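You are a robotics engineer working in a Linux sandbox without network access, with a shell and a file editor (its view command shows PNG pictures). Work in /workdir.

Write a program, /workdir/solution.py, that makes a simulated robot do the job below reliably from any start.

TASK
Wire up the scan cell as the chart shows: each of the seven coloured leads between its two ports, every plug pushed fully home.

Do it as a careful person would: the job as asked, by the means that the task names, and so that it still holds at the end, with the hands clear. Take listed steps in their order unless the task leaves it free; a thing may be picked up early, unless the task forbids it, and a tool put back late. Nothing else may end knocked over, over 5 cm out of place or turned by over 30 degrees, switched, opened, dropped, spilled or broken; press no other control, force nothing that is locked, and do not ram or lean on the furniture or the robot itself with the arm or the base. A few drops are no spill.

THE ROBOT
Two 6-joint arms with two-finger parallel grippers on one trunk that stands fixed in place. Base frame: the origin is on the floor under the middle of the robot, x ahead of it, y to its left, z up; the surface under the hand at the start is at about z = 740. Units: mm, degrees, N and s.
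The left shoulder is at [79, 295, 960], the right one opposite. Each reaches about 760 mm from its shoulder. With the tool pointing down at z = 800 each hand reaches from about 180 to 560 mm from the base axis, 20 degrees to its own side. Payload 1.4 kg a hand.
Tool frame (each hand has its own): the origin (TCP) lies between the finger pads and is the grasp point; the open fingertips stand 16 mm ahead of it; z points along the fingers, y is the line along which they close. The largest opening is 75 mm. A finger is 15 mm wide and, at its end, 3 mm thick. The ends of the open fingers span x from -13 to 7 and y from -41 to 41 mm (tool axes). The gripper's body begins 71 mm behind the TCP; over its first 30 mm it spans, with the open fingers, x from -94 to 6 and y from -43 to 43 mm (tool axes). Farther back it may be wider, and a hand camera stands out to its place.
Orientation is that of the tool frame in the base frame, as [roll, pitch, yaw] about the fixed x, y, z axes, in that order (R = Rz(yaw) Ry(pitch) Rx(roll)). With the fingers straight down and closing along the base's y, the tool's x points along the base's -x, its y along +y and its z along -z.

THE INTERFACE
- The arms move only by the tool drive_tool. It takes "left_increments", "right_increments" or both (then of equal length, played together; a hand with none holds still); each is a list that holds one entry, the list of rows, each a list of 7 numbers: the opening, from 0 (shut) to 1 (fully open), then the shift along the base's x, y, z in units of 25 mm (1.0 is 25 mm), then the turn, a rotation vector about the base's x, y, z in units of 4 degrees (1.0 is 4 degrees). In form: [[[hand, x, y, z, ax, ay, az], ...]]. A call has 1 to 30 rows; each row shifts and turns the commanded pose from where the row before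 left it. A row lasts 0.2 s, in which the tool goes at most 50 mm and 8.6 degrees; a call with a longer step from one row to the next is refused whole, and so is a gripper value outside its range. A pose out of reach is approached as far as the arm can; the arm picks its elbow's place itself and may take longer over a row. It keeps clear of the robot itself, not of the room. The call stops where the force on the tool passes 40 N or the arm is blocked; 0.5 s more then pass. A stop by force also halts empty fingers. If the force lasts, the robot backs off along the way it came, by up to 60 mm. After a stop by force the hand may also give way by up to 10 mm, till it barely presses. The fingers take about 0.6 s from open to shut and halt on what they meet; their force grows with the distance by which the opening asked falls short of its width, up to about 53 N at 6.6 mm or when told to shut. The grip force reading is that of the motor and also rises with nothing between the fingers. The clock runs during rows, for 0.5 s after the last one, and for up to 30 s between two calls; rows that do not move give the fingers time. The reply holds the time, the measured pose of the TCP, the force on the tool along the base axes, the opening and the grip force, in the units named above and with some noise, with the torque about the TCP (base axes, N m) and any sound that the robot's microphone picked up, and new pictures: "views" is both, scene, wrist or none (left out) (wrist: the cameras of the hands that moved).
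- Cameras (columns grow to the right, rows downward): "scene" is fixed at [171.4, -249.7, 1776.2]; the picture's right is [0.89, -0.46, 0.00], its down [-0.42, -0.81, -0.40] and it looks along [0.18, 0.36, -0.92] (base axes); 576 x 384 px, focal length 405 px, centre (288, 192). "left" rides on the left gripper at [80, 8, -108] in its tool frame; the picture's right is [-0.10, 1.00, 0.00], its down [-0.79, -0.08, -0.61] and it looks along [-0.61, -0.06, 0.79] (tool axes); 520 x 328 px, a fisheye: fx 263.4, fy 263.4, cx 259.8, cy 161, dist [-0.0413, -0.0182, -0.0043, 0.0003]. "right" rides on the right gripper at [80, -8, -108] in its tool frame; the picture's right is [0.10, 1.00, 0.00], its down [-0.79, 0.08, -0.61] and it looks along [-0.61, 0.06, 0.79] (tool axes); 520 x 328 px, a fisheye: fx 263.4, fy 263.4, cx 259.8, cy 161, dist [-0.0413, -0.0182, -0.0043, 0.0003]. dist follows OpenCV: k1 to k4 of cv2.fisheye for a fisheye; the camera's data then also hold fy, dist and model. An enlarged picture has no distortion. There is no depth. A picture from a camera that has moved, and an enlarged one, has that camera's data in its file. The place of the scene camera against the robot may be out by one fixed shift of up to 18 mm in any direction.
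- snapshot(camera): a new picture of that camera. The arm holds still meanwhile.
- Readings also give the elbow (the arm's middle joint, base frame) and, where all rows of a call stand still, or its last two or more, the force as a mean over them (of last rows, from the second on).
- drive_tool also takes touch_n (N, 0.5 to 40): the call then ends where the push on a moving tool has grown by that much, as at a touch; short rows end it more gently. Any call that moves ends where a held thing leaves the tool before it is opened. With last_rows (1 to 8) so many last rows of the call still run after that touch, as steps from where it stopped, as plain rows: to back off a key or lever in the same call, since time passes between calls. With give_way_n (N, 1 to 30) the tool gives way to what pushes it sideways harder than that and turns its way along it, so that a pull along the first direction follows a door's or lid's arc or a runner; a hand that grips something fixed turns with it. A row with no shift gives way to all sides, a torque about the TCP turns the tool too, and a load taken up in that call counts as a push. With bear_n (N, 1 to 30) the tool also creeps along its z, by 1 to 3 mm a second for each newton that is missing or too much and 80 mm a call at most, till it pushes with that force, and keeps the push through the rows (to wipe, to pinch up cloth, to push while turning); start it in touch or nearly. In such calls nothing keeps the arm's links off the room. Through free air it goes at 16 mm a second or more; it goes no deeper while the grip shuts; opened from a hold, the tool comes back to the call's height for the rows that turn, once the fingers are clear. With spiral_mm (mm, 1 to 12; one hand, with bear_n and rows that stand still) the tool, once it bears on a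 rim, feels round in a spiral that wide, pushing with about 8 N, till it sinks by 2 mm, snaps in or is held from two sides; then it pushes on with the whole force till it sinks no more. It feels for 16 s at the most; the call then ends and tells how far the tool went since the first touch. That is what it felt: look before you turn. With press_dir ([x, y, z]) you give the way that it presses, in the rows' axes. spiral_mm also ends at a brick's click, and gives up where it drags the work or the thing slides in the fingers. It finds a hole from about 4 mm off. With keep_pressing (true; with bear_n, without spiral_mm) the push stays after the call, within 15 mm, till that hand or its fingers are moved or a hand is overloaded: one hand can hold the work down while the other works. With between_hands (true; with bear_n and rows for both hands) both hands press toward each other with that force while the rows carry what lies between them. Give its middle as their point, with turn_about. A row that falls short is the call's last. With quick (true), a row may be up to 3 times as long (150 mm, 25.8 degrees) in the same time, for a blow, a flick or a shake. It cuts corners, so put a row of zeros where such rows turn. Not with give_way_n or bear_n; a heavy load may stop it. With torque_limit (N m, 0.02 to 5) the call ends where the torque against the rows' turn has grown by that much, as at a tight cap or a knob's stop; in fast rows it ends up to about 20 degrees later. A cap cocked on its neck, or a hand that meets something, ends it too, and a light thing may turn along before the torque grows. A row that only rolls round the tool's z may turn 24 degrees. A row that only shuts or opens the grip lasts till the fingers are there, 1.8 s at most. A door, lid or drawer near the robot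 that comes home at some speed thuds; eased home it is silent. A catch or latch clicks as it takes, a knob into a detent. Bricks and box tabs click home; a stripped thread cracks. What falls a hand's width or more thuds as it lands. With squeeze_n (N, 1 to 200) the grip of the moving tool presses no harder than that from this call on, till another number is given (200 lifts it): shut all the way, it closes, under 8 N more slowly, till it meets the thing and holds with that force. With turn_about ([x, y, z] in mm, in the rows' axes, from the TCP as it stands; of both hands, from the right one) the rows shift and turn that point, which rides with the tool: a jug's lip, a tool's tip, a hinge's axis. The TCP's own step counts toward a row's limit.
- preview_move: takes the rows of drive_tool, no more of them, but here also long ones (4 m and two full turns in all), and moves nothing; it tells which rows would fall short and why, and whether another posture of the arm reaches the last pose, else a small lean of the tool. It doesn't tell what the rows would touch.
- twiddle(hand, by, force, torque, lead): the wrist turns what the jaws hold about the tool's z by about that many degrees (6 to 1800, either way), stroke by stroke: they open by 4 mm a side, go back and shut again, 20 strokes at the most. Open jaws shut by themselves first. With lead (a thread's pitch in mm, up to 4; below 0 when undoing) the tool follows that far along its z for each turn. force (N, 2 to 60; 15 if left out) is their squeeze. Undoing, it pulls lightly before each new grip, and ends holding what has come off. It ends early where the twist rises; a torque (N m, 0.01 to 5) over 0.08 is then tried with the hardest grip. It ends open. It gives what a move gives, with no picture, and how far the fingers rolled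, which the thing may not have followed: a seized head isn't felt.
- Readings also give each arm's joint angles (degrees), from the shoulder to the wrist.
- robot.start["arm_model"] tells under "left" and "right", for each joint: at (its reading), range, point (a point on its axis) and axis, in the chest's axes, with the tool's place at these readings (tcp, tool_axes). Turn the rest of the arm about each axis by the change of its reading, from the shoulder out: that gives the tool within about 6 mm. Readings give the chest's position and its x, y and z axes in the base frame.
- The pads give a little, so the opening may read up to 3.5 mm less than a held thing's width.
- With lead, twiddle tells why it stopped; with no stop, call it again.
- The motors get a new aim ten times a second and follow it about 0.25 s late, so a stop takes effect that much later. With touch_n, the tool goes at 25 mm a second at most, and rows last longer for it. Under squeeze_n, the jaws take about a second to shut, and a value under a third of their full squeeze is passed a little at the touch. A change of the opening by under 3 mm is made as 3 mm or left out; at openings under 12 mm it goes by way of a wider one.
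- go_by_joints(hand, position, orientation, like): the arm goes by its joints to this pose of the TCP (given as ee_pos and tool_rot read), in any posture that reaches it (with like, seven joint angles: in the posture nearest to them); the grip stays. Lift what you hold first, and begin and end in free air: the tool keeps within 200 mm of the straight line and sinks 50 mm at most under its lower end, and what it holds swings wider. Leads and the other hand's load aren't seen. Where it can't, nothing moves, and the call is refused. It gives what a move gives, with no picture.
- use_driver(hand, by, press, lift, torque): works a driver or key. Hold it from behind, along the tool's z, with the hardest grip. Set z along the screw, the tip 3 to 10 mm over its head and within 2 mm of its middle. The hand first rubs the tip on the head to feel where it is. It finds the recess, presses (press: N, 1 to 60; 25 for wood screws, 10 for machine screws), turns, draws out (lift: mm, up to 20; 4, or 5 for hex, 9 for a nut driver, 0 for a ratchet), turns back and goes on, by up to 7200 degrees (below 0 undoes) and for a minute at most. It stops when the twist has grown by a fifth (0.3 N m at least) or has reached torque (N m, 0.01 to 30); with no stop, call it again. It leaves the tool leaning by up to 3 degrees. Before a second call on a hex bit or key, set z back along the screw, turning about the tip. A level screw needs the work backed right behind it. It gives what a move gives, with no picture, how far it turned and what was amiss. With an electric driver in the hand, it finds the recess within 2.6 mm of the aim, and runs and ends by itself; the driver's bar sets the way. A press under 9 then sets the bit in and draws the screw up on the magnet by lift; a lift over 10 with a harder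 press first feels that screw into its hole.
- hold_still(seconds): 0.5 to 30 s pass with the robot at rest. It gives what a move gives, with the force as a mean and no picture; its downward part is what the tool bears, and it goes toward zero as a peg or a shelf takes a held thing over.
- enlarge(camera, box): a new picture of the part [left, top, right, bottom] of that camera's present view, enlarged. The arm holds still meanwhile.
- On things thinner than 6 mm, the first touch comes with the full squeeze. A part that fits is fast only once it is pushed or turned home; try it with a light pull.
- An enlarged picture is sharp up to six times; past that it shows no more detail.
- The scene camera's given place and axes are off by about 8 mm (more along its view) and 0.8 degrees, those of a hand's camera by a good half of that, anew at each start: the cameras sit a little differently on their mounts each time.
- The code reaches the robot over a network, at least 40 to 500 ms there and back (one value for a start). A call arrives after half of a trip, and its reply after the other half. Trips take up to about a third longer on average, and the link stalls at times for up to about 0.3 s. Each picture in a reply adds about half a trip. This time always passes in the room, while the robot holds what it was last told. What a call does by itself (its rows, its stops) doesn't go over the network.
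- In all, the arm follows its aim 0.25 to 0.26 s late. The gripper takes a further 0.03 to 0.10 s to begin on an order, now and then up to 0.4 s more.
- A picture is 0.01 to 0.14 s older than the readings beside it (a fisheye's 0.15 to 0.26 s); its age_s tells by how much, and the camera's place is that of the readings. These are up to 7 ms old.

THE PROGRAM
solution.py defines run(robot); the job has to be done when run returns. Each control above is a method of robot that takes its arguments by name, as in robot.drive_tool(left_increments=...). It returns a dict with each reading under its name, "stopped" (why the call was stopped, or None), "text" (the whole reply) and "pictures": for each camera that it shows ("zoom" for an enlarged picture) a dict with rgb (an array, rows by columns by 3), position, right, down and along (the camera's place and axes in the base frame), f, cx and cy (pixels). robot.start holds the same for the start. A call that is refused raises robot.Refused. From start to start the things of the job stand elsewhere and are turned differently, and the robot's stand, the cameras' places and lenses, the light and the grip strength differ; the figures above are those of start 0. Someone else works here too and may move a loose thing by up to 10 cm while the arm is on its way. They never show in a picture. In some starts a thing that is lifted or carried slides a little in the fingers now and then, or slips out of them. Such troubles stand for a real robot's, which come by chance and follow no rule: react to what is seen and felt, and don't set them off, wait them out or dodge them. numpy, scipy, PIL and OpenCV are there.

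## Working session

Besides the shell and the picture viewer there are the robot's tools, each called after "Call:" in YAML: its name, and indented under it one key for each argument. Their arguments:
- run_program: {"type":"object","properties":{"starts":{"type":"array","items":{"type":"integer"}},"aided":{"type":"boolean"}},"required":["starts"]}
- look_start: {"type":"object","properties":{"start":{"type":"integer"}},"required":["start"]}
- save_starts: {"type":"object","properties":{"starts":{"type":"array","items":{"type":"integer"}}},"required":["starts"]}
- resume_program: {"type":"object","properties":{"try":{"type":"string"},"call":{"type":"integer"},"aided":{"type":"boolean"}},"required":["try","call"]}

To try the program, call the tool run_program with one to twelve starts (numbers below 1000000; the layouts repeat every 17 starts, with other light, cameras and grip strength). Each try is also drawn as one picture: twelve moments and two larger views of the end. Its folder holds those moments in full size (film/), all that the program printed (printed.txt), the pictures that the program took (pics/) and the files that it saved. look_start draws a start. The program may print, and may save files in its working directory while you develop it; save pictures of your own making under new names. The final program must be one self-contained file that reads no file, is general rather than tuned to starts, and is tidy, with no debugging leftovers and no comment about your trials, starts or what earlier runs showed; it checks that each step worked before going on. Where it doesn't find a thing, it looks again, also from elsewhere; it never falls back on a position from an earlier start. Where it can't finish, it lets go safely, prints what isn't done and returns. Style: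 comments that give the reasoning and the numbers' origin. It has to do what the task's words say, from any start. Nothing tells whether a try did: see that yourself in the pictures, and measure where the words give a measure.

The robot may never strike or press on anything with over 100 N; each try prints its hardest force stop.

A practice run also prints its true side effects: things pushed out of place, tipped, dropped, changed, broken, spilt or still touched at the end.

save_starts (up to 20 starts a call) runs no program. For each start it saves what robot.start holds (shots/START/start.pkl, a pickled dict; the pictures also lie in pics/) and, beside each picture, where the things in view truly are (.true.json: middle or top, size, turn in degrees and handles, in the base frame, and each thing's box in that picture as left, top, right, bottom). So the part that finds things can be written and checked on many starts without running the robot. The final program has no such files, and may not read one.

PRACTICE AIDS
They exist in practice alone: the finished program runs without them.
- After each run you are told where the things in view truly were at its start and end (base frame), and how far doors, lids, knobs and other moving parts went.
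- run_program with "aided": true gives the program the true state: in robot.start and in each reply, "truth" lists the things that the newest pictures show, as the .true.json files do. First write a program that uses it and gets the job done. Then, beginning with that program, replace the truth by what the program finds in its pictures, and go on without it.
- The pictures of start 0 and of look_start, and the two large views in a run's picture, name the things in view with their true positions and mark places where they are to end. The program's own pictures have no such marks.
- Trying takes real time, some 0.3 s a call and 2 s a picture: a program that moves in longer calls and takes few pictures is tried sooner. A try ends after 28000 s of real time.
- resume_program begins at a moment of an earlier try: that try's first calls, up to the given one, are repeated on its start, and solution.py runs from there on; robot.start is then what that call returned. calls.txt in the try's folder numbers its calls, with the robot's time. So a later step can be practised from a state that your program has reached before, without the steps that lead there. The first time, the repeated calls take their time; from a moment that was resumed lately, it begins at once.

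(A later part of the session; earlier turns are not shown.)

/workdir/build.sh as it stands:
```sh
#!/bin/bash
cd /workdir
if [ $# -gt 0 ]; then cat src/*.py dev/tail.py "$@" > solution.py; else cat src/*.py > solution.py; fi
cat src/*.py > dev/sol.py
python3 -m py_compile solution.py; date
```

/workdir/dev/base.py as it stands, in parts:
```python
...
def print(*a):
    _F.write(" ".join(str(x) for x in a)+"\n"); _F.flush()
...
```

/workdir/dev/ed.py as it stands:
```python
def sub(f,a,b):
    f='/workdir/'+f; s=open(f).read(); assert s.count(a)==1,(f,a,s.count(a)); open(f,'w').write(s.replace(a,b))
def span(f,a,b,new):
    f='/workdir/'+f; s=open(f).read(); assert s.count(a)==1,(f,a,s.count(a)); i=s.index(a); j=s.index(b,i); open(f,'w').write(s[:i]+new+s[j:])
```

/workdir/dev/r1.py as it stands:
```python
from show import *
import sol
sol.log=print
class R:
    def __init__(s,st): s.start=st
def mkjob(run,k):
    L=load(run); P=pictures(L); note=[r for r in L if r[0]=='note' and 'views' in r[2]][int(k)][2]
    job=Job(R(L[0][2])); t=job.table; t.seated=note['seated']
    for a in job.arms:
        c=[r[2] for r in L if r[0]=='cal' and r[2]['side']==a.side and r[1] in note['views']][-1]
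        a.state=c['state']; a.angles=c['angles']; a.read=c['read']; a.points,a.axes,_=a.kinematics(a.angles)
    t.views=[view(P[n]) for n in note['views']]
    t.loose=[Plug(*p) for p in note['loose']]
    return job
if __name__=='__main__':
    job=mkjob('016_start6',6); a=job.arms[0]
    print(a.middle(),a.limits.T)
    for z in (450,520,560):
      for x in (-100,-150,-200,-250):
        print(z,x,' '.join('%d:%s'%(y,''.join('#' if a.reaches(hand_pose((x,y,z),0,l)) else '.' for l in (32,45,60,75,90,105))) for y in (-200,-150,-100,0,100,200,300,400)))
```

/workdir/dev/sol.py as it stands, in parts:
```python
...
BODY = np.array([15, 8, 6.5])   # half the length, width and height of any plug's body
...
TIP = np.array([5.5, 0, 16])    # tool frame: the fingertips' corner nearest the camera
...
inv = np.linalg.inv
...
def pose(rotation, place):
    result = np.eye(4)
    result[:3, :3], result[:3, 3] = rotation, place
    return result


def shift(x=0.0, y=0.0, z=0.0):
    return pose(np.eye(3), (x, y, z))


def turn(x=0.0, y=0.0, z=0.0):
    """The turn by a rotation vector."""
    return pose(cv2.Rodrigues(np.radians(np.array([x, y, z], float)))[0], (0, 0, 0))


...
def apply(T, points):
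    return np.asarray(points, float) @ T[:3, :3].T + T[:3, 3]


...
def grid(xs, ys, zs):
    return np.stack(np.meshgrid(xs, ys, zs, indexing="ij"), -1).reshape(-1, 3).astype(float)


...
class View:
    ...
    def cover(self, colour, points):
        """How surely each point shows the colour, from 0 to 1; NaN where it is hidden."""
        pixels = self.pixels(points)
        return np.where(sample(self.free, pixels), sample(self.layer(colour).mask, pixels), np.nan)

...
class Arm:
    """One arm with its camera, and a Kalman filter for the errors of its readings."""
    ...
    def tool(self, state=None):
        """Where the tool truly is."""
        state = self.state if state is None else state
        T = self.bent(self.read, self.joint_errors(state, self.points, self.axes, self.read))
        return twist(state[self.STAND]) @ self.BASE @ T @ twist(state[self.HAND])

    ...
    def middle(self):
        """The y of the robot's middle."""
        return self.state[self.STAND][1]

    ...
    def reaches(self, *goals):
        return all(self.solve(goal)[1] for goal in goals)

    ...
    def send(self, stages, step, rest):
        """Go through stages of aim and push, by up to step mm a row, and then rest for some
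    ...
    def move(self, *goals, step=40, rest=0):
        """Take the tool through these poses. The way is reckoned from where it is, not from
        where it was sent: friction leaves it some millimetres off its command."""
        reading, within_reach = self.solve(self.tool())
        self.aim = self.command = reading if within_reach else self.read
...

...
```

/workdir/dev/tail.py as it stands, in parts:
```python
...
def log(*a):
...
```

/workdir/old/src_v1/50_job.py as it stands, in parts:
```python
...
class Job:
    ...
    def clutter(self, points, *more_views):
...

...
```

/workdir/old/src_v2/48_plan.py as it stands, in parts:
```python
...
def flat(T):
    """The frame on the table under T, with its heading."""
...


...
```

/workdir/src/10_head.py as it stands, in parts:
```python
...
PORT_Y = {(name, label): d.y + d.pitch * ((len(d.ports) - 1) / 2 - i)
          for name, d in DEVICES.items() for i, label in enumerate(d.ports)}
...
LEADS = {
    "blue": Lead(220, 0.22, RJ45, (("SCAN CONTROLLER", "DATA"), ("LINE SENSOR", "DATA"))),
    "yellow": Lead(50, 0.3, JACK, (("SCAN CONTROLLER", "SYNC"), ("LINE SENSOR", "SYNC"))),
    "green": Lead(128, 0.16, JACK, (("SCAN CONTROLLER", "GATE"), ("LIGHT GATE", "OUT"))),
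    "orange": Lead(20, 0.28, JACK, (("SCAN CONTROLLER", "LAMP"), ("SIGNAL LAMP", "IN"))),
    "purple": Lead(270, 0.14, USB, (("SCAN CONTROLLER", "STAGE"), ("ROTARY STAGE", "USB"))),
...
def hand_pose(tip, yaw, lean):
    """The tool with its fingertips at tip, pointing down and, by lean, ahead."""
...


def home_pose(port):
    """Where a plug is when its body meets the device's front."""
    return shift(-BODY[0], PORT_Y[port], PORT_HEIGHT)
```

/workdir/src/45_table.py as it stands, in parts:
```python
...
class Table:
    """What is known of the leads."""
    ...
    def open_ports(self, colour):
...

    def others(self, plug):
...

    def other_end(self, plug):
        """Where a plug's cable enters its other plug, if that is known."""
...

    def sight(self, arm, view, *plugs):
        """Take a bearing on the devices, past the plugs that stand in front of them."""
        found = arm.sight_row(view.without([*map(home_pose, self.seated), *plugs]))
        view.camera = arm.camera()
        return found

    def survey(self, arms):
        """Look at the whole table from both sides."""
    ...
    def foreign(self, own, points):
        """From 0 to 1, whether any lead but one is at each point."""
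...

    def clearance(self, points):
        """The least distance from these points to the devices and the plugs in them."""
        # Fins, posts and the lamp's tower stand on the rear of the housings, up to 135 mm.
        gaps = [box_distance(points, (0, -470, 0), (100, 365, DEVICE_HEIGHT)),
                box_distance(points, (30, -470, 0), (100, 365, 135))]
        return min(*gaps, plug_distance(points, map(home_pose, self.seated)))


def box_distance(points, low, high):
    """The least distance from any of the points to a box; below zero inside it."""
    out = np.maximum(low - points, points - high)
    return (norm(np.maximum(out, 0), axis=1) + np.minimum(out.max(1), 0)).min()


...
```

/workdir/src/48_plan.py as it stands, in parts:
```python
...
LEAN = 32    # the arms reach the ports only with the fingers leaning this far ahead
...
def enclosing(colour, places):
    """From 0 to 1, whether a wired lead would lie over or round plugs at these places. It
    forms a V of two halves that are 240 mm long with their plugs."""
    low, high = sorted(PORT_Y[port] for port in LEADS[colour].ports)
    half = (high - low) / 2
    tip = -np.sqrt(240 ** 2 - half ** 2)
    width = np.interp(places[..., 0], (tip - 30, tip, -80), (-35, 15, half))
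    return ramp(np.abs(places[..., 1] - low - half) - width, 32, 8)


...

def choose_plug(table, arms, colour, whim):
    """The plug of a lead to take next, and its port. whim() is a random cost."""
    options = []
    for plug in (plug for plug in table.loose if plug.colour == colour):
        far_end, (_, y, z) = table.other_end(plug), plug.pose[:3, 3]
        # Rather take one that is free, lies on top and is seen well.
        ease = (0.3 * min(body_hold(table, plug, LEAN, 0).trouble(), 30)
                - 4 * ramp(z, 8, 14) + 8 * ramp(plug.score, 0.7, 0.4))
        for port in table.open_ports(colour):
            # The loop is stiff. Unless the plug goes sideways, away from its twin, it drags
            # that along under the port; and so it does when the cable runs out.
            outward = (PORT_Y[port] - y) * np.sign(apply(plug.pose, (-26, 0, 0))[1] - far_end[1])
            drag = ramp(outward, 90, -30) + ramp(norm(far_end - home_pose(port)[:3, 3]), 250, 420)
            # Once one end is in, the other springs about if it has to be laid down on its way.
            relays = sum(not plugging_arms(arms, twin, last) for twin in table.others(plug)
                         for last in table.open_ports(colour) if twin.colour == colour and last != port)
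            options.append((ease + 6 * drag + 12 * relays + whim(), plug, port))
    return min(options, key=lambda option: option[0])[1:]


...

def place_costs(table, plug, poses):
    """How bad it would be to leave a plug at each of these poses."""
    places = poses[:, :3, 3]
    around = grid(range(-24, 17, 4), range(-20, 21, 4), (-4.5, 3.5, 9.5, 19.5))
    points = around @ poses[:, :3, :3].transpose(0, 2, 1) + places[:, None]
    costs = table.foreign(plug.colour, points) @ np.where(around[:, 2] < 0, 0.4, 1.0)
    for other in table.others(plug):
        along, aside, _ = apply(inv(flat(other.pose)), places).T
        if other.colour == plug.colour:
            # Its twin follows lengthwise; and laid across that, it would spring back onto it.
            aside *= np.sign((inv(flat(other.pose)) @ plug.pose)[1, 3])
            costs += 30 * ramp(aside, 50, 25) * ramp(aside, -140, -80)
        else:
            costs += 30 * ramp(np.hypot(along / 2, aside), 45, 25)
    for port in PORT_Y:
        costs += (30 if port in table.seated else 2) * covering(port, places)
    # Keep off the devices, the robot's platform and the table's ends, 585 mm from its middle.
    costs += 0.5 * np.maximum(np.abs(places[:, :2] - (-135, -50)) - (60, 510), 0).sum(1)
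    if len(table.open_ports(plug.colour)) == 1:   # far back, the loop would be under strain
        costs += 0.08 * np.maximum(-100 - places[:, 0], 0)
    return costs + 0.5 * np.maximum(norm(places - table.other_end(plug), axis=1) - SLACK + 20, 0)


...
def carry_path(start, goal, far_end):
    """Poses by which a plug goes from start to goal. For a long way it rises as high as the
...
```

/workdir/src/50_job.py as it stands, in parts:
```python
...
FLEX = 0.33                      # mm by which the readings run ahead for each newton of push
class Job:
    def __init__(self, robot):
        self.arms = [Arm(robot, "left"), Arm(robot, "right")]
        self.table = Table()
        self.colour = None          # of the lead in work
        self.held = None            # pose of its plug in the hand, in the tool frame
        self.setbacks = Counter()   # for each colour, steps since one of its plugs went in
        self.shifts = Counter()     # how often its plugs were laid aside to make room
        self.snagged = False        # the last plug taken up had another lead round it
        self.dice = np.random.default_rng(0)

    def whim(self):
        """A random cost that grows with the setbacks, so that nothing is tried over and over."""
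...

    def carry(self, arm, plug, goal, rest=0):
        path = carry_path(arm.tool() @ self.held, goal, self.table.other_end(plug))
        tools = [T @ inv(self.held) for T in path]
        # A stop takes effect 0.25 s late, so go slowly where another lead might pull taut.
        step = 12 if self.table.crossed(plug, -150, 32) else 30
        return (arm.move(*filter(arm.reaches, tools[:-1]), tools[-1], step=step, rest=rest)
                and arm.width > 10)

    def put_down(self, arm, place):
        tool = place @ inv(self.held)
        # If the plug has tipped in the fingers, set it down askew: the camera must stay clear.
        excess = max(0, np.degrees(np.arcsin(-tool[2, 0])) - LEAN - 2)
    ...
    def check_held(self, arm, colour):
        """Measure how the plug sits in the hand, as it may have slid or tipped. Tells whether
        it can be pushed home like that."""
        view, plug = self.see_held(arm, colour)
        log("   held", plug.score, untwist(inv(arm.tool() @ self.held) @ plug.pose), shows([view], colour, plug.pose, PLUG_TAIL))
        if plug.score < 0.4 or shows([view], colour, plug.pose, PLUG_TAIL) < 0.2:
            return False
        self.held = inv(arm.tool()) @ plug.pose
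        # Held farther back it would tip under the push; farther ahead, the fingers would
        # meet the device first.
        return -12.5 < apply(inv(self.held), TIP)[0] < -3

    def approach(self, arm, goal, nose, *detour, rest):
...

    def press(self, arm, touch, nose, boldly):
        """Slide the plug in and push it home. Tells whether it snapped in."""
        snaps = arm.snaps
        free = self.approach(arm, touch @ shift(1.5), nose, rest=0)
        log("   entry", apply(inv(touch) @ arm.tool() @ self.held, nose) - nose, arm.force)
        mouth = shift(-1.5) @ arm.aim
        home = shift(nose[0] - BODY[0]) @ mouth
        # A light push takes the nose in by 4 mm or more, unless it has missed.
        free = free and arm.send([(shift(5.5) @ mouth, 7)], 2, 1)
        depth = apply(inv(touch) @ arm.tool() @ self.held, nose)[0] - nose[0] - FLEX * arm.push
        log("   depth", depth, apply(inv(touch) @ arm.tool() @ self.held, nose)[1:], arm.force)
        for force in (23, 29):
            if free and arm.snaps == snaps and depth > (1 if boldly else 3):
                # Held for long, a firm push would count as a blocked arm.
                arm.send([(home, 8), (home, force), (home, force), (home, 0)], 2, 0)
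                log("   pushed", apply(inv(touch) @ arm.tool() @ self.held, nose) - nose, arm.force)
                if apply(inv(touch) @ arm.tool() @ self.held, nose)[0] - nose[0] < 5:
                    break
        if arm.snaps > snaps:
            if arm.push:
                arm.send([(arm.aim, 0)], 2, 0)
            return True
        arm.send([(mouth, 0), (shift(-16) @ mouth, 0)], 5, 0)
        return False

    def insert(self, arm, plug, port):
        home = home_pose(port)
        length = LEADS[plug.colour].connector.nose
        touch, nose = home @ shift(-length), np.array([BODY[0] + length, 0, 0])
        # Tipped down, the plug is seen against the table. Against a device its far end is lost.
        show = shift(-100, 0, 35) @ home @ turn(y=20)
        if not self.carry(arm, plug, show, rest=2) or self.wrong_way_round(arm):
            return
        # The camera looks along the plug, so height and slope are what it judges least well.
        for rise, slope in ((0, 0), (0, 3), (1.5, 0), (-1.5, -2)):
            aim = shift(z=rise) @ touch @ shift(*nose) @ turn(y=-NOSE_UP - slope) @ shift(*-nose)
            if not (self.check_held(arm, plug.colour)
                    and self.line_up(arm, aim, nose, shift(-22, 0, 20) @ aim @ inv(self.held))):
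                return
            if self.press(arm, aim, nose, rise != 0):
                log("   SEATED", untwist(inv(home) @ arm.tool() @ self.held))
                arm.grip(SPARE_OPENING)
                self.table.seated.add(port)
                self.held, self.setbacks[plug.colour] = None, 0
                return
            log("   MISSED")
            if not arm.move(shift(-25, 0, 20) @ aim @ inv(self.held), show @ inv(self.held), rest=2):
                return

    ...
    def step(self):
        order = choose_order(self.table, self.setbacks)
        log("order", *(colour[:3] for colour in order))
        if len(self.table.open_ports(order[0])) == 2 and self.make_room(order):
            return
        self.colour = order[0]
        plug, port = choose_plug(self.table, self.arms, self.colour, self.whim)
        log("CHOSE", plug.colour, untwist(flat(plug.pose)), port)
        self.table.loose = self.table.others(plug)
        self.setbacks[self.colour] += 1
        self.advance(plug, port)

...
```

```bash
cd /workdir/dev && cat > m2.py <<'E'
import re,sys,glob,numpy as np
from collections import defaultdict
D=defaultdict(list)
for f in sys.argv[1:]:
    for l in open(f):
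        w=l.split()
        if len(w)<2: continue
        v=[float(x) for x in re.findall(r'-?\d+\.\d+',l)]
        if w[1]=='CHOSE': port=eval(l[l.index('('):])
        if w[1]=='depth': d=v[0]
        if w[1]=='SEATED': D[port].append(v[:3]+[d])
for p,v in D.items():
    v=np.array(v); print('%-30s'%' '.join(p),'x',v[:,0].round(0).astype(int),'y %.1f+-%.1f'%(v[:,1].mean(),v[:,1].std()),'z',v[:,2].round(1),'d',v[:,3].round(0).astype(int))
E
python3 m2.py ../runs/016_*/out.txt; grep -h verify ../runs/016_*/out.txt | awk '{printf "%s %s %s %s| ", substr($3,1,3),$4,$5,($5=="["?$6:"")} END{print ""}'
```

```text
LINE SENSOR DATA               x [ 1  1 -1  0  0  2] y 0.5+-0.7 z [-1.4 -0.3  0.4  0.1 -0.1 -1.5] d [6 7 6 7 7 5]
SCAN CONTROLLER DATA           x [-2 -1  0  0  1 -1] y -0.3+-0.7 z [-0.   0.6  0.5  0.6 -0.3 -0.5] d [5 6 6 6 5 3]
SCAN CONTROLLER SYNC           x [ 0 -1  0 -2  0  0] y 0.2+-0.4 z [-0.9  1.   0.2  0.2 -1.3 -0.4] d [7 7 7 5 7 7]
LINE SENSOR SYNC               x [ 1  0 -1  1  0  0] y -0.0+-0.5 z [-0.2  2.7 -0.1  0.7 -1.  -1.1] d [8 6 6 6 7 8]
SCAN CONTROLLER POWER          x [0 2 1 0 2 0] y 0.6+-1.7 z [-0.6 -0.9  0.4 -0.2  1.2  0.1] d [3 5 4 4 2 3]
POWER SUPPLY A                 x [ 0  1  1  1  0 -1] y 0.4+-1.2 z [ 0.5 -0.3  0.7  0.9 -0.5  1.6] d [3 4 4 4 4 3]
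ROTARY STAGE USB               x [1 1 1 0 0 0] y 0.3+-1.3 z [-1.2  0.3  0.   0.  -2.2  0.6] d [3 2 4 2 3 3]
POWER SUPPLY B                 x [ 2  0  2 -2  0  0] y 0.6+-0.7 z [-1.   0.3  1.  -1.2 -0.6  2.1] d [4 5 4 3 5 3]
ROTARY STAGE POWER             x [1 0 2 3 0 0] y -0.0+-0.7 z [ 1.6  0.5  1.   0.4  0.5 -0. ] d [4 4 5 5 5 3]
SCAN CONTROLLER STAGE          x [1 0 1 0 0 2] y 0.1+-0.5 z [ 0.1  1.2 -0.9 -0.3  0.4 -0.4] d [4 2 4 2 3 4]
SIGNAL LAMP IN                 x [0 0 0 0 0] y -0.2+-1.0 z [-0.7  2.2  0.3 -0.6 -0.6] d [7 5 6 7 8]
SCAN CONTROLLER LAMP           x [0 1 2 1] y 0.4+-0.2 z [-1.4  0.2  0.9 -1. ] d [5 8 6 5]
LIGHT GATE OUT                 x [4 1 2 0] y 0.3+-0.6 z [ 1.5  1.1  2.1 -1.1] d [4 7 4 8]
SCAN CONTROLLER GATE           x [ 4  0  3 -2] y 0.7+-0.6 z [ 1.8 -0.2  0.5 -0.5] d [6 7 5 5]
blu 0.97 [ 0.2| yel 0.78 [ 0.4| gre 0.93 [ 0.3| yel 0.87 [ 0.2| blu 0.91 [ 0.4| ora 0.92 [-0.3 | gre 0.94 [ 0.2| red 0.86 [ 0.2| pur 0.93 [ 0.4| ora 0.99 [-0.1 | pur 0.72 [-1.1 | bla 0.95 [ 0.5| bla 0.98 [ 0.2| red 0.75 [-1.0 | yel 0.14 [ 0.6| blu 0.99 [ 0.4| blu 0.96 [-0.5 | yel 0.95 [ 0.2| pur 0.97 [-1.1 | red 0.20 [ 0.7| bla 0.83 [-0.1 | pur 0.97 [-0.0 | red 0.86 [-0.2 | bla 1.00 [ 0.4| blu 0.97 [0.4 | yel 0.93 [ 0.3| gre 0.95 [ 0.2| yel 0.92 [ 0.2| blu 0.97 [ 0.3| gre 0.96 [-0.0 | ora 0.94 [-0.0 | pur 0.93 [-0.7 | red 0.97 [ 0.1| ora 0.96 [ 0.4| pur 0.97 [ 0.6| bla 0.85 [ 0.6| red 0.96 [ 0.2| bla 0.98 [ 0.1| blu 0.94 [ 0.0| yel 0.91 [ -1.7| gre 0.93 [ 0.7| yel 0.96 [-2.0 | blu 0.98 [ 0.4| gre 0.97 [ 0.1| ora 0.96 [0.3 | red 0.99 [-0.6 | ora 0.97 [ 0.1| bla 0.96 [ 0.6| bla 0.99 [ 0.3| blu 0.98 [ 0.3| yel 0.90 [-0.5 | blu 0.97 [ 0.3| yel 0.97 [-1.8 | pur 0.95 [-0.2 | pur 0.92 [ 0.4| bla 0.98 [ 0.8| bla 0.99 [-0.2 | red 0.13 [ 0.1| blu 0.97 [ 0.2| yel 0.76 [ 0.3| gre 0.95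 [ 0.4| yel 0.77 [ 0.3| blu 0.98 [ 0.1| gre 0.97 [-0.0 | ora 0.92 [-0.2 | red 0.84 [ 0.6| pur 0.95 [ 0.3| ora 0.94 [ 0.0| bla 0.97 [ 0.8| pur 0.92 [ 0.5| bla 0.99 [-0.4 | red 0.93 [ 0.4| 
```

```bash
cd /workdir/dev
python3 - <<'E'
from ed import *
sub('src/45_table.py','''    def clearance(self, points):''','''    def crossings(self, colour):
        """The places where a lead meets one whose ports lie wholly to one side of its own.
        If their loops hang in each other, neither is long enough."""
        low, high = port_range(colour)
        rivals = [other for other in LEADS if port_range(other)[0] > high or port_range(other)[1] < low]
        plane = grid(range(-340, -30), range(-560, 480), 4).reshape(310, 1040, 3)
        places = []
        for view in self.views:
            own, *others = (strands(view.cover(name, plane) > 0.7) for name in (colour, *rivals))
            places.append(plane[own & np.any(others, 0)])
        return np.vstack(places)

    def clearance(self, points):''')
sub('src/45_table.py','''def box_distance(''','''def strands(mask):
    """A mask with a pixel to the mm, without specks and fringes, and widened by 3 mm."""
    mask = cv2.morphologyEx(np.uint8(mask), cv2.MORPH_OPEN, np.ones((2, 2)))
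    _, parts, sizes, _ = cv2.connectedComponentsWithStats(mask)
    return cv2.dilate(mask * (sizes[parts, cv2.CC_STAT_AREA] > 120), np.ones((7, 7))) > 0


def box_distance(''')
sub('src/10_head.py','''def home_pose(port):''','''def port_range(colour):
    """The y of a lead's right port and of its left one."""
    return sorted(PORT_Y[port] for port in LEADS[colour].ports)


def home_pose(port):''')
sub('src/48_plan.py','sorted(PORT_Y[port] for port in LEADS[colour].ports)','port_range(colour)')
E
bash ../build.sh dev/none.py; cat > r2.py <<'E'
from r1 import *
for run in ['012_start%d'%i for i in (1,5,9,10,13,14,15)]+['016_start%d'%i for i in (0,2,3,6,8,12)]:
    try: job=mkjob(run,0)
    except Exception as e: print(run,repr(e)); continue
    print(run,[(c,len(p),p.mean(0)[:2].round().tolist()) for c in ('yellow','green','orange','red','black') for p in [job.table.crossings(c)] if len(p)])
a=job.arms[0]
for z in (200,300,380,450):
    print(z,' '.join('%d:%s'%(y,''.join('#' if a.reaches(hand_pose((-200,y,z),0,l)) else '.' for l in (32,45,60,75,90,105))) for y in (-150,-100,0,100,200,300,400)))
E
python3 r2.py
```

```text
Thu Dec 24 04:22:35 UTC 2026
012_start1 [('yellow', 99, [-251.0, -231.0]), ('black', 99, [-251.0, -231.0])]
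012_start5 []
012_start9 [('yellow', 774, [-177.0, -210.0]), ('red', 301, [-285.0, 124.0]), ('black', 774, [-177.0, -210.0])]
012_start10 []
012_start13 []
012_start14 [('yellow', 472, [-194.0, -106.0]), ('red', 472, [-194.0, -106.0]), ('black', 814, [-193.0, -313.0])]
012_start15 []
016_start0 [('yellow', 791, [-223.0, -205.0]), ('black', 791, [-223.0, -205.0])]
016_start2 [('orange', 210, [-234.0, 68.0]), ('red', 118, [-227.0, 58.0])]
016_start3 [('yellow', 857, [-236.0, -61.0]), ('orange', 412, [-224.0, 64.0]), ('red', 857, [-236.0, -61.0]), ('black', 310, [-283.0, -301.0])]
016_start6 [('yellow', 871, [-203.0, -137.0]), ('red', 871, [-203.0, -137.0])]
016_start8 [('orange', 574, [-194.0, 144.0])]
016_start12 [('yellow', 1044, [-208.0, -123.0]), ('red', 542, [-296.0, -68.0]), ('black', 502, [-112.0, -182.0])]
200 -150:.####. -100:#####. 0:#####. 100:#####. 200:####.. 300:####.. 400:####..
300 -150:...##. -100:..###. 0:#####. 100:#####. 200:#####. 300:#####. 400:#####.
380 -150:...##. -100:...##. 0:.####. 100:.##### 200:###### 300:###### 400:######
450 -150:....## -100:....## 0:..#### 100:..#### 200:.##### 300:.##### 400:.#####
```

```bash
cd /workdir/dev && cp -r ../src ../old/src_v4 && python3 - <<'E'
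from ed import *
sub('src/45_table.py','''    def sight(self, arm''','''    def side(self, plug):
        """1 if a plug is the left one of its lead, and -1 if it is the right one."""
        return -1 if apply(inv(flat(plug.pose)), self.other_end(plug))[1] > 0 else 1

    def sight(self, arm''')
open('/workdir/src/48_plan.py','a').write('''

def landing_place(table, plug, goal):
    """Where a plug's twin is to be let down from the air, if the plug is to go on to goal."""
    side = table.side(plug)
    poses = np.array([shift(*spot) @ turn(z=-70 * side) for spot in
                      grid(range(-190, -99, 15), goal[1, 3] - side * np.arange(100, 261, 10), BODY[2])])
    # It may end some centimetres off.
    costs = np.mean([clutter(table, plug, shift(*way) @ poses)
                     for way in grid((-20, 20), (-30, 0, 30), 0)], 0)
    return poses[np.argmin(costs + 0.03 * np.abs(poses[:, 0, 3] + 130)), :3, 3]


def lift_path(arm, crossing, landing, side):
    """Poses of the tool by which a lead is lifted right out of a crossing by one plug. The
    other plug hangs 500 mm lower. It is let down at landing, and the cable laid to one side."""
    def aloft(x, y, z):
        # Only with the fingers level does a hand get so high. It keeps off the other hand.
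        y = arm.sign * max(arm.sign * y, arm.sign * arm.middle() - 60)
        return hand_pose((x, y, z), 0, np.interp(z, (100, 300, 450), (LEAN, 75, 92)))

    x, y = np.clip(crossing[0], -220, -140), crossing[1]
    return [*(aloft(x, y, z) for z in (220, 300, 450, 550)),
            *(aloft(*landing[:2] + (-0.35 * aside, side * aside), z)
              for aside, z in ((0, 550), (0, 490), (50, 430), (130, 330), (190, 200)))]
''')
span('src/48_plan.py','def place_costs(','    for other in table.others(plug):','''def clutter(table, plug, poses):
    """How much of other leads would be round a plug at each of these poses."""
    around = grid(range(-24, 17, 4), range(-20, 21, 4), (-4.5, 3.5, 9.5, 19.5))
    points = around @ poses[:, :3, :3].transpose(0, 2, 1) + poses[:, None, :3, 3]
    return table.foreign(plug.colour, points) @ np.where(around[:, 2] < 0, 0.4, 1.0)


def place_costs(table, plug, poses):
    """How bad it would be to leave a plug at each of these poses."""
    places, costs = poses[:, :3, 3], clutter(table, plug, poses)
''')
span('src/50_job.py','    def carry(self','        # A stop takes effect','''    def carry(self, arm, plug, goal, rest=0):
        if self.crossing is not None:
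            landing = landing_place(self.table, plug, goal)
            log("   LIFT", self.crossing, landing, self.table.side(plug))
            if not arm.move(*lift_path(arm, self.crossing, landing, self.table.side(plug)), step=15):
                return False
            path = [pose(goal[:3, :3], (-200, goal[1, 3], 90)), goal]
        else:
            path = carry_path(arm.tool() @ self.held, goal, self.table.other_end(plug))
        tools = [T @ inv(self.held) for T in path]
''')
sub('src/50_job.py','''        self.snagged = False        #''','''        self.crossing = None        # where it meets another lead, if it is to be lifted out
        self.snagged = False        #''')
sub('src/50_job.py','''        plug, port = choose_plug(self.table, self.arms, self.colour, self.whim)
''','''        self.crossing = None
        if len(self.table.open_ports(self.colour)) == 2 and not LEADS[self.colour].connector.keyed:
            crossings = self.table.crossings(self.colour)
            self.crossing = crossings.mean(0) if len(crossings) else None
        plug, port = choose_plug(self.table, self.arms, self.colour, self.crossing is not None, self.whim)
''')
sub('src/48_plan.py','def choose_plug(table, arms, colour, whim):','def choose_plug(table, arms, colour, lifted, whim):')
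sub('src/48_plan.py','''            options.append((ease + 6 * drag + 12 * relays + whim(), plug, port))''','''            # If the twins change sides, the cable is twisted and rolls a loose plug over.
            swapped = table.side(plug) * (PORT_Y[port] - np.mean(port_range(colour))) < 0
            cost = 30 * swapped if lifted else (6 * drag + 12 * relays
                                                + (16 if LEADS[colour].connector.keyed else 2) * swapped)
            options.append((ease + cost + whim(), plug, port))''')
span('src/50_job.py','    def press(self','        if arm.snaps > snaps:','''    def press(self, arm, touch, nose):
        """Slide the plug in and push it home. Tells whether it snapped in."""
        snaps = arm.snaps
        free = self.approach(arm, touch @ shift(1.5), nose, rest=0)
        log("   entry", apply(inv(touch) @ arm.tool() @ self.held, nose) - nose, arm.force)
        mouth = shift(-1.5) @ arm.aim
        home = shift(nose[0] - BODY[0]) @ mouth
        # Under a light push the nose's chamfer finds the port.
        free = free and arm.send([(shift(5.5) @ mouth, 7)], 2, 1)
        depth = apply(inv(touch) @ arm.tool() @ self.held, nose)[0] - nose[0] - FLEX * arm.push
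        log("   depth", depth, apply(inv(touch) @ arm.tool() @ self.held, nose)[1:], arm.force)
        for force in (23, 29):
            if free and arm.snaps == snaps:
                # Held for long, a firm push would count as a blocked arm.
                arm.send([(home, 8), (home, force), (home, force), (home, 0)], 2, 0)
                log("   pushed", apply(inv(touch) @ arm.tool() @ self.held, nose) - nose, arm.force)
                if apply(inv(touch) @ arm.tool() @ self.held, nose)[0] - nose[0] < 5:
                    break
''')
sub('src/50_job.py','self.press(arm, aim, nose, rise != 0)','self.press(arm, aim, nose)')
sub('src/50_job.py','-12.5 < apply(inv(self.held), TIP)[0] < -3','-17 < apply(inv(self.held), TIP)[0] < -1.5')
sub('src/50_job.py','((0, 0), (0, 3), (1.5, 0), (-1.5, -2))','((0, 0), (1.5, 1), (-1.2, 0), (3, -1))')
E
cat > x16.py <<'E'
# experiment: lift-out of several leads, with scene pictures
ROUNDS=6
def choose_order(table,setbacks):
    have={p.colour for p in table.loose}
    return [c for c in ('yellow','red','orange','black','green') if c in have]
Job.make_room=lambda *a:False
_cr=Table.crossings
def _c2(self,colour):
    p=_cr(self,colour)
    return p if len(p) else np.array([apply(q.pose,(-150,0,0)) for q in self.loose if q.colour==colour])
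Table.crossings=_c2
_mv=Arm.move
def _m2(self,*goals,step=40,rest=0):
    if len(goals)!=9: return _mv(self,*goals,step=step,rest=rest)
    for a,b in ((0,2),(2,3),(3,4),(4,6),(6,7),(7,9)):
        if not _mv(self,*goals[a:b],step=step): return False
        self.robot.snapshot(camera='right' if self.side=='left' else 'left'); log('   shot')
    return True
Arm.move=_m2
Job.verify=lambda self:(setattr(self.table,'views',[]),self.table.survey(self.arms))
E
bash ../build.sh dev/x16.py; python3 - <<'E'
import sys; sys.path.insert(0,'/workdir/dev')
from r1 import *
job=mkjob('016_start6',0); t=job.table
for c in ('yellow','red','orange'):
    plug,port=choose_plug(t,job.arms,c,True,job.whim); L=landing_place(t,plug,home_pose(port)); a=job.arms[int(PORT_Y[port]<-50)]
    print(c,plug.pose[:2,3],port,L,[a.reaches(g) for g in lift_path(a,(-200,-137),L,t.side(plug))])
E
```

```text
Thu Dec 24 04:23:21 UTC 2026
yellow [-129.21 -123.13] ('LINE SENSOR', 'SYNC') [-160.    89.     6.5] [True, True, True, True, True, True, True, True, True]
red [ -50.83 -108.18] ('POWER SUPPLY', 'A') [-100.  -294.     6.5] [True, True, True, True, True, True, True, True, True]
orange [-47.36  26.14] ('SIGNAL LAMP', 'IN') [-130.     0.     6.5] [True, True, True, True, True, True, True, True, True]
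```

Call:
run_program:
  starts: [3,6,12,7,9,14]
  aided: true

```text
start 3: the program ran to its end; ended at 327 s after 166 calls; force stops 1, the hardest at 40 N; side effects: none; picture: runs/017_start3/film.png
truly, at the start (base frame, mm): blue lead middle [374.0, 143.0, 743.0]; blue plug middle [471.0, 233.0, 746.0], turned -56.0 degrees; blue plug middle [494.0, 198.0, 746.0], turned -57.0 degrees; yellow lead middle [356.0, -42.0, 743.0]; yellow plug middle [478.0, -101.0, 746.0], turned -126.0 degrees; yellow plug middle [449.0, -132.0, 746.0], turned -119.0 degrees; green lead middle [317.0, 315.0, 743.0]; green plug middle [448.0, 338.0, 746.0], turned -89.0 degrees; green plug middle [449.0, 296.0, 746.0], turned -89.0 degrees; orange lead middle [301.0, 84.0, 744.0]; orange plug middle [428.0, 111.0, 747.0], turned -88.0 degrees; orange plug middle [434.0, 69.0, 746.0], turned -88.0 degrees; purple lead middle [294.0, -296.0, 743.0]; purple plug middle [424.0, -333.0, 746.0], turned -110.0 degrees; purple plug middle [397.0, -363.0, 746.0], turned -108.0 degrees; red lead middle [342.0, -17.0, 745.0]
truly, at the end (base frame, mm): blue lead middle [374.0, 143.0, 743.0]; blue plug middle [471.0, 233.0, 746.0], turned -57.0 degrees; blue plug middle [494.0, 198.0, 746.0], turned -56.0 degrees; yellow lead middle [443.0, 219.0, 763.0]; yellow plug middle [545.0, 333.0, 772.0], turned -89.0 degrees; yellow plug middle [545.0, 105.0, 772.0], turned 89.0 degrees; green lead middle [315.0, 302.0, 743.0]; green plug middle [448.0, 338.0, 746.0], turned -89.0 degrees; green plug middle [442.0, 246.0, 746.0], turned -97.0 degrees; orange lead middle [301.0, 83.0, 744.0]; orange plug middle [428.0, 111.0, 747.0], turned -88.0 degrees; orange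 plug middle [435.0, 69.0, 746.0], turned -87.0 degrees; purple lead middle [294.0, -296.0, 743.0]; purple plug middle [424.0, -333.0, 746.0], turned -110.0 degrees; purple plug middle [397.0, -363.0, 746.0], turned -108.0 degrees; red lead middle [375.0, -311.0, 765.0]
Not done: no blue plug in LINE SENSOR DATA
Not done: no green plug in LIGHT GATE OUT
Not done: no blue plug in SCAN CONTROLLER DATA
Not done: no green plug in SCAN CONTROLLER GATE
Not done: no orange plug in SCAN CONTROLLER LAMP
Not done: no purple plug in SCAN CONTROLLER STAGE
Not done: no red plug in SCAN CONTROLLER POWER
Not done: no orange plug in SIGNAL LAMP IN
Not done: no purple plug in ROTARY STAGE USB
Not done: no black plug in ROTARY STAGE POWER
Not done: no black plug in POWER SUPPLY B

start 6: the program ran to its end; ended at 320 s after 188 calls; force stops 0; side effects: none; picture: runs/017_start6/film.png
truly, at the start (base frame, mm): blue lead middle [371.0, 262.0, 744.0]; blue plug middle [497.0, 263.0, 746.0], turned -101.0 degrees; blue plug middle [502.0, 223.0, 746.0], turned -99.0 degrees; yellow lead middle [298.0, -38.0, 743.0]; yellow plug middle [430.0, -28.0, 746.0], turned -95.0 degrees; yellow plug middle [426.0, -70.0, 746.0], turned -95.0 degrees; green lead middle [321.0, 314.0, 744.0]; green plug middle [442.0, 375.0, 746.0], turned -72.0 degrees; green plug middle [449.0, 335.0, 746.0], turned -71.0 degrees; orange lead middle [382.0, 98.0, 743.0]; orange plug middle [498.0, 161.0, 746.0], turned -71.0 degrees; orange plug middle [512.0, 122.0, 746.0], turned -71.0 degrees; purple lead middle [340.0, -391.0, 743.0]; purple plug middle [434.0, -301.0, 746.0], turned -56.0 degrees; purple plug middle [458.0, -336.0, 746.0], turned -56.0 degrees; red lead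 middle [378.0, -21.0, 744.0]
truly, at the end (base frame, mm): blue lead middle [371.0, 262.0, 743.0]; blue plug middle [497.0, 263.0, 746.0], turned -101.0 degrees; blue plug middle [502.0, 223.0, 746.0], turned -99.0 degrees; yellow lead middle [428.0, 269.0, 757.0]; yellow plug middle [545.0, 384.0, 772.0], turned -90.0 degrees; yellow plug middle [545.0, 155.0, 772.0], turned -90.0 degrees; green lead middle [321.0, 313.0, 744.0]; green plug middle [442.0, 375.0, 746.0], turned -72.0 degrees; green plug middle [449.0, 335.0, 746.0], turned -71.0 degrees; orange lead middle [381.0, -120.0, 752.0]; orange plug middle [404.0, 2.0, 746.0], turned -49.0 degrees; orange plug middle [545.0, -95.0, 772.0], turned -90.0 degrees; purple lead middle [340.0, -391.0, 743.0]; purple plug middle [434.0, -301.0, 746.0], turned -56.0 degrees; purple plug middle [458.0, -336.0, 746.0], turned -56.0 degrees; red lead middle [439.0, -156.0, 758.0]
Not done: no blue plug in LINE SENSOR DATA
Not done: no green plug in LIGHT GATE OUT
Not done: no blue plug in SCAN CONTROLLER DATA
Not done: no green plug in SCAN CONTROLLER GATE
Not done: no orange plug in SCAN CONTROLLER LAMP
Not done: no purple plug in SCAN CONTROLLER STAGE
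Not done: no purple plug in ROTARY STAGE USB
Not done: no black plug in ROTARY STAGE POWER
Not done: no black plug in POWER SUPPLY B

start 12: the program ran to its end; ended at 323 s after 180 calls; force stops 0; side effects: none; picture: runs/017_start12/film.png
truly, at the start (base frame, mm): blue lead middle [300.0, 189.0, 743.0]; blue plug middle [431.0, 172.0, 746.0], turned -106.0 degrees; blue plug middle [419.0, 132.0, 746.0], turned -106.0 degrees; yellow lead middle [315.0, -116.0, 744.0]; yellow plug middle [436.0, -161.0, 746.0], turned -118.0 degrees; yellow plug middle [422.0, -197.0, 746.0], turned -122.0 degrees; green lead middle [368.0, 257.0, 743.0]; green plug middle [494.0, 299.0, 746.0], turned -81.0 degrees; green plug middle [501.0, 258.0, 746.0], turned -81.0 degrees; orange lead middle [304.0, 13.0, 743.0]; orange plug middle [418.0, 79.0, 746.0], turned -67.0 degrees; orange plug middle [434.0, 40.0, 746.0], turned -70.0 degrees; purple lead middle [307.0, -397.0, 743.0]; purple plug middle [437.0, -392.0, 746.0], turned -97.0 degrees; purple plug middle [432.0, -434.0, 746.0], turned -97.0 degrees; red lead middle [319.0, -53.0, 743.0]
truly, at the end (base frame, mm): blue lead middle [300.0, 189.0, 743.0]; blue plug middle [431.0, 172.0, 746.0], turned -106.0 degrees; blue plug middle [419.0, 132.0, 746.0], turned -106.0 degrees; yellow lead middle [428.0, 171.0, 755.0]; yellow plug middle [545.0, 284.0, 772.0], turned -90.0 degrees; yellow plug middle [545.0, 55.0, 771.0], turned -91.0 degrees; green lead middle [368.0, 258.0, 743.0]; green plug middle [494.0, 299.0, 746.0], turned -81.0 degrees; green plug middle [501.0, 258.0, 746.0], turned -81.0 degrees; orange lead middle [421.0, -113.0, 755.0]; orange plug middle [545.0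, -25.0, 772.0], turned -90.0 degrees; orange plug middle [545.0, -195.0, 772.0], turned -90.0 degrees; purple lead middle [307.0, -399.0, 743.0]; purple plug middle [437.0, -392.0, 746.0], turned -96.0 degrees; purple plug middle [432.0, -434.0, 746.0], turned -97.0 degrees; red lead middle [440.0, -252.0, 760.0]
Not done: no blue plug in LINE SENSOR DATA
Not done: no green plug in LIGHT GATE OUT
Not done: no blue plug in SCAN CONTROLLER DATA
Not done: no green plug in SCAN CONTROLLER GATE
Not done: no purple plug in SCAN CONTROLLER STAGE
Not done: no purple plug in ROTARY STAGE USB
Not done: no black plug in ROTARY STAGE POWER
Not done: no black plug in POWER SUPPLY B

start 7: the program ran to its end; ended at 331 s after 182 calls; force stops 0; side effects: none; picture: runs/017_start7/film.png
truly, at the start (base frame, mm): blue lead middle [276.0, 101.0, 744.0]; blue plug middle [385.0, 176.0, 746.0], turned -62.0 degrees; blue plug middle [403.0, 138.0, 747.0], turned -65.0 degrees; yellow lead middle [336.0, -67.0, 745.0]; yellow plug middle [458.0, -119.0, 746.0], turned -122.0 degrees; yellow plug middle [435.0, -155.0, 746.0], turned -118.0 degrees; green lead middle [390.0, 212.0, 743.0]; green plug middle [499.0, 179.0, 746.0], turned -89.0 degrees; green plug middle [500.0, 137.0, 746.0], turned -89.0 degrees; orange lead middle [378.0, 85.0, 743.0]; orange plug middle [511.0, 83.0, 746.0], turned -100.0 degrees; orange plug middle [502.0, 42.0, 746.0], turned -100.0 degrees; purple lead middle [350.0, -353.0, 743.0]; purple plug middle [477.0, -378.0, 746.0], turned -110.0 degrees; purple plug middle [463.0, -417.0, 746.0], turned -110.0 degrees; red lead middle [376.0, -42.0, 745.0]
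truly, at the end (base frame, mm): blue lead middle [276.0, 101.0, 744.0]; blue plug middle [385.0, 175.0, 746.0], turned -62.0 degrees; blue plug middle [401.0, 139.0, 747.0], turned -64.0 degrees; yellow lead middle [428.0, 170.0, 756.0]; yellow plug middle [545.0, 284.0, 772.0], turned -89.0 degrees; yellow plug middle [545.0, 55.0, 772.0], turned -91.0 degrees; green lead middle [390.0, 212.0, 743.0]; green plug middle [499.0, 179.0, 746.0], turned -89.0 degrees; green plug middle [500.0, 137.0, 746.0], turned -89.0 degrees; orange lead middle [378.0, 86.0, 743.0]; orange plug middle [511.0, 84.0, 746.0], turned -103.0 degrees; orange plug middle [502.0, 42.0, 746.0], turned -98.0 degrees; purple lead middle [350.0, -353.0, 743.0]; purple plug middle [477.0, -378.0, 746.0], turned -110.0 degrees; purple plug middle [463.0, -417.0, 746.0], turned -110.0 degrees; red lead middle [387.0, -373.0, 759.0]
Not done: no blue plug in LINE SENSOR DATA
Not done: no green plug in LIGHT GATE OUT
Not done: no blue plug in SCAN CONTROLLER DATA
Not done: no green plug in SCAN CONTROLLER GATE
Not done: no orange plug in SCAN CONTROLLER LAMP
Not done: no purple plug in SCAN CONTROLLER STAGE
Not done: no red plug in SCAN CONTROLLER POWER
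Not done: no orange plug in SIGNAL LAMP IN
Not done: no purple plug in ROTARY STAGE USB
Not done: no black plug in ROTARY STAGE POWER
Not done: no black plug in POWER SUPPLY B

start 9: the program ran to its end; ended at 335 s after 198 calls; force stops 0; side effects: none; picture: runs/017_start9/film.png
truly, at the start (base frame, mm): blue lead middle [331.0, 305.0, 743.0]; blue plug middle [446.0, 370.0, 746.0], turned -69.0 degrees; blue plug middle [460.0, 331.0, 746.0], turned -69.0 degrees; yellow lead middle [379.0, -94.0, 746.0]; yellow plug middle [486.0, -22.0, 746.0], turned -63.0 degrees; yellow plug middle [506.0, -60.0, 746.0], turned -63.0 degrees; green lead middle [376.0, 479.0, 743.0]; green plug middle [508.0, 493.0, 746.0], turned -93.0 degrees; green plug middle [506.0, 451.0, 746.0], turned -93.0 degrees; orange lead middle [326.0, 202.0, 744.0]; orange plug middle [442.0, 264.0, 746.0], turned -72.0 degrees; orange plug middle [456.0, 225.0, 746.0], turned -69.0 degrees; purple lead middle [313.0, -228.0, 743.0]; purple plug middle [440.0, -202.0, 746.0], turned -88.0 degrees; purple plug middle [442.0, -244.0, 746.0], turned -88.0 degrees; red lead middle [313.0, 213.0, 745.0]
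truly, at the end (base frame, mm): blue lead middle [331.0, 305.0, 743.0]; blue plug middle [446.0, 370.0, 746.0], turned -69.0 degrees; blue plug middle [460.0, 331.0, 746.0], turned -69.0 degrees; yellow lead middle [428.0, 328.0, 761.0]; yellow plug middle [545.0, 434.0, 772.0], turned -90.0 degrees; yellow plug middle [545.0, 205.0, 772.0], turned -104.0 degrees; green lead middle [376.0, 479.0, 743.0]; green plug middle [508.0, 493.0, 746.0], turned -93.0 degrees; green plug middle [506.0, 451.0, 746.0], turned -93.0 degrees; orange lead middle [320.0, 1.0, 769.0]; orange plug middle [376.0, -51.0, 753.0], turned -9.0 degrees; orange plug middle [358.0, 0.0, 754.0], turned 30.0 degrees; purple lead middle [313.0, -228.0, 743.0]; purple plug middle [440.0, -202.0, 746.0], turned -88.0 degrees; purple plug middle [442.0, -244.0, 746.0], turned -88.0 degrees; red lead middle [441.0, -85.0, 769.0]
Not done: no blue plug in LINE SENSOR DATA
Not done: no green plug in LIGHT GATE OUT
Not done: no blue plug in SCAN CONTROLLER DATA
Not done: no green plug in SCAN CONTROLLER GATE
Not done: no orange plug in SCAN CONTROLLER LAMP
Not done: no purple plug in SCAN CONTROLLER STAGE
Not done: no orange plug in SIGNAL LAMP IN
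Not done: no purple plug in ROTARY STAGE USB
Not done: no black plug in ROTARY STAGE POWER
Not done: no black plug in POWER SUPPLY B

start 14: the program ran to its end; ended at 314 s after 179 calls; force stops 0; side effects: none; picture: runs/017_start14/film.png
truly, at the start (base frame, mm): blue lead middle [365.0, 224.0, 743.0]; blue plug middle [486.0, 170.0, 746.0], turned -123.0 degrees; blue plug middle [463.0, 135.0, 746.0], turned -123.0 degrees; yellow lead middle [275.0, -112.0, 743.0]; yellow plug middle [407.0, -116.0, 746.0], turned -101.0 degrees; yellow plug middle [399.0, -157.0, 746.0], turned -101.0 degrees; green lead middle [340.0, 312.0, 743.0]; green plug middle [469.0, 281.0, 746.0], turned -113.0 degrees; green plug middle [452.0, 242.0, 746.0], turned -113.0 degrees; orange lead middle [379.0, 20.0, 743.0]; orange plug middle [496.0, 82.0, 746.0], turned -71.0 degrees; orange plug middle [510.0, 42.0, 746.0], turned -71.0 degrees; purple lead middle [280.0, -312.0, 743.0]; purple plug middle [406.0, -341.0, 746.0], turned -112.0 degrees; purple plug middle [391.0, -380.0, 746.0], turned -112.0 degrees; red lead middle [382.0, -111.0, 743.0]
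truly, at the end (base frame, mm): blue lead middle [365.0, 224.0, 743.0]; blue plug middle [486.0, 170.0, 746.0], turned -123.0 degrees; blue plug middle [463.0, 135.0, 746.0], turned -123.0 degrees; yellow lead middle [428.0, 164.0, 755.0]; yellow plug middle [544.0, 284.0, 772.0], turned -90.0 degrees; yellow plug middle [545.0, 55.0, 772.0], turned -90.0 degrees; green lead middle [340.0, 312.0, 743.0]; green plug middle [469.0, 281.0, 746.0], turned -113.0 degrees; green plug middle [453.0, 242.0, 746.0], turned -113.0 degrees; orange lead middle [421.0, -107.0, 753.0]; orange plug middle [545.0, -25.0, 772.0], turned -90.0 degrees; orange plug middle [545.0, -195.0, 772.0], turned -90.0 degrees; purple lead middle [280.0, -312.0, 743.0]; purple plug middle [406.0, -341.0, 746.0], turned -112.0 degrees; purple plug middle [391.0, -380.0, 746.0], turned -112.0 degrees; red lead middle [440.0, -249.0, 754.0]
Not done: no blue plug in LINE SENSOR DATA
Not done: no green plug in LIGHT GATE OUT
Not done: no blue plug in SCAN CONTROLLER DATA
Not done: no green plug in SCAN CONTROLLER GATE
Not done: no purple plug in SCAN CONTROLLER STAGE
Not done: no purple plug in ROTARY STAGE USB
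Not done: no black plug in ROTARY STAGE POWER
Not done: no black plug in POWER SUPPLY B
```

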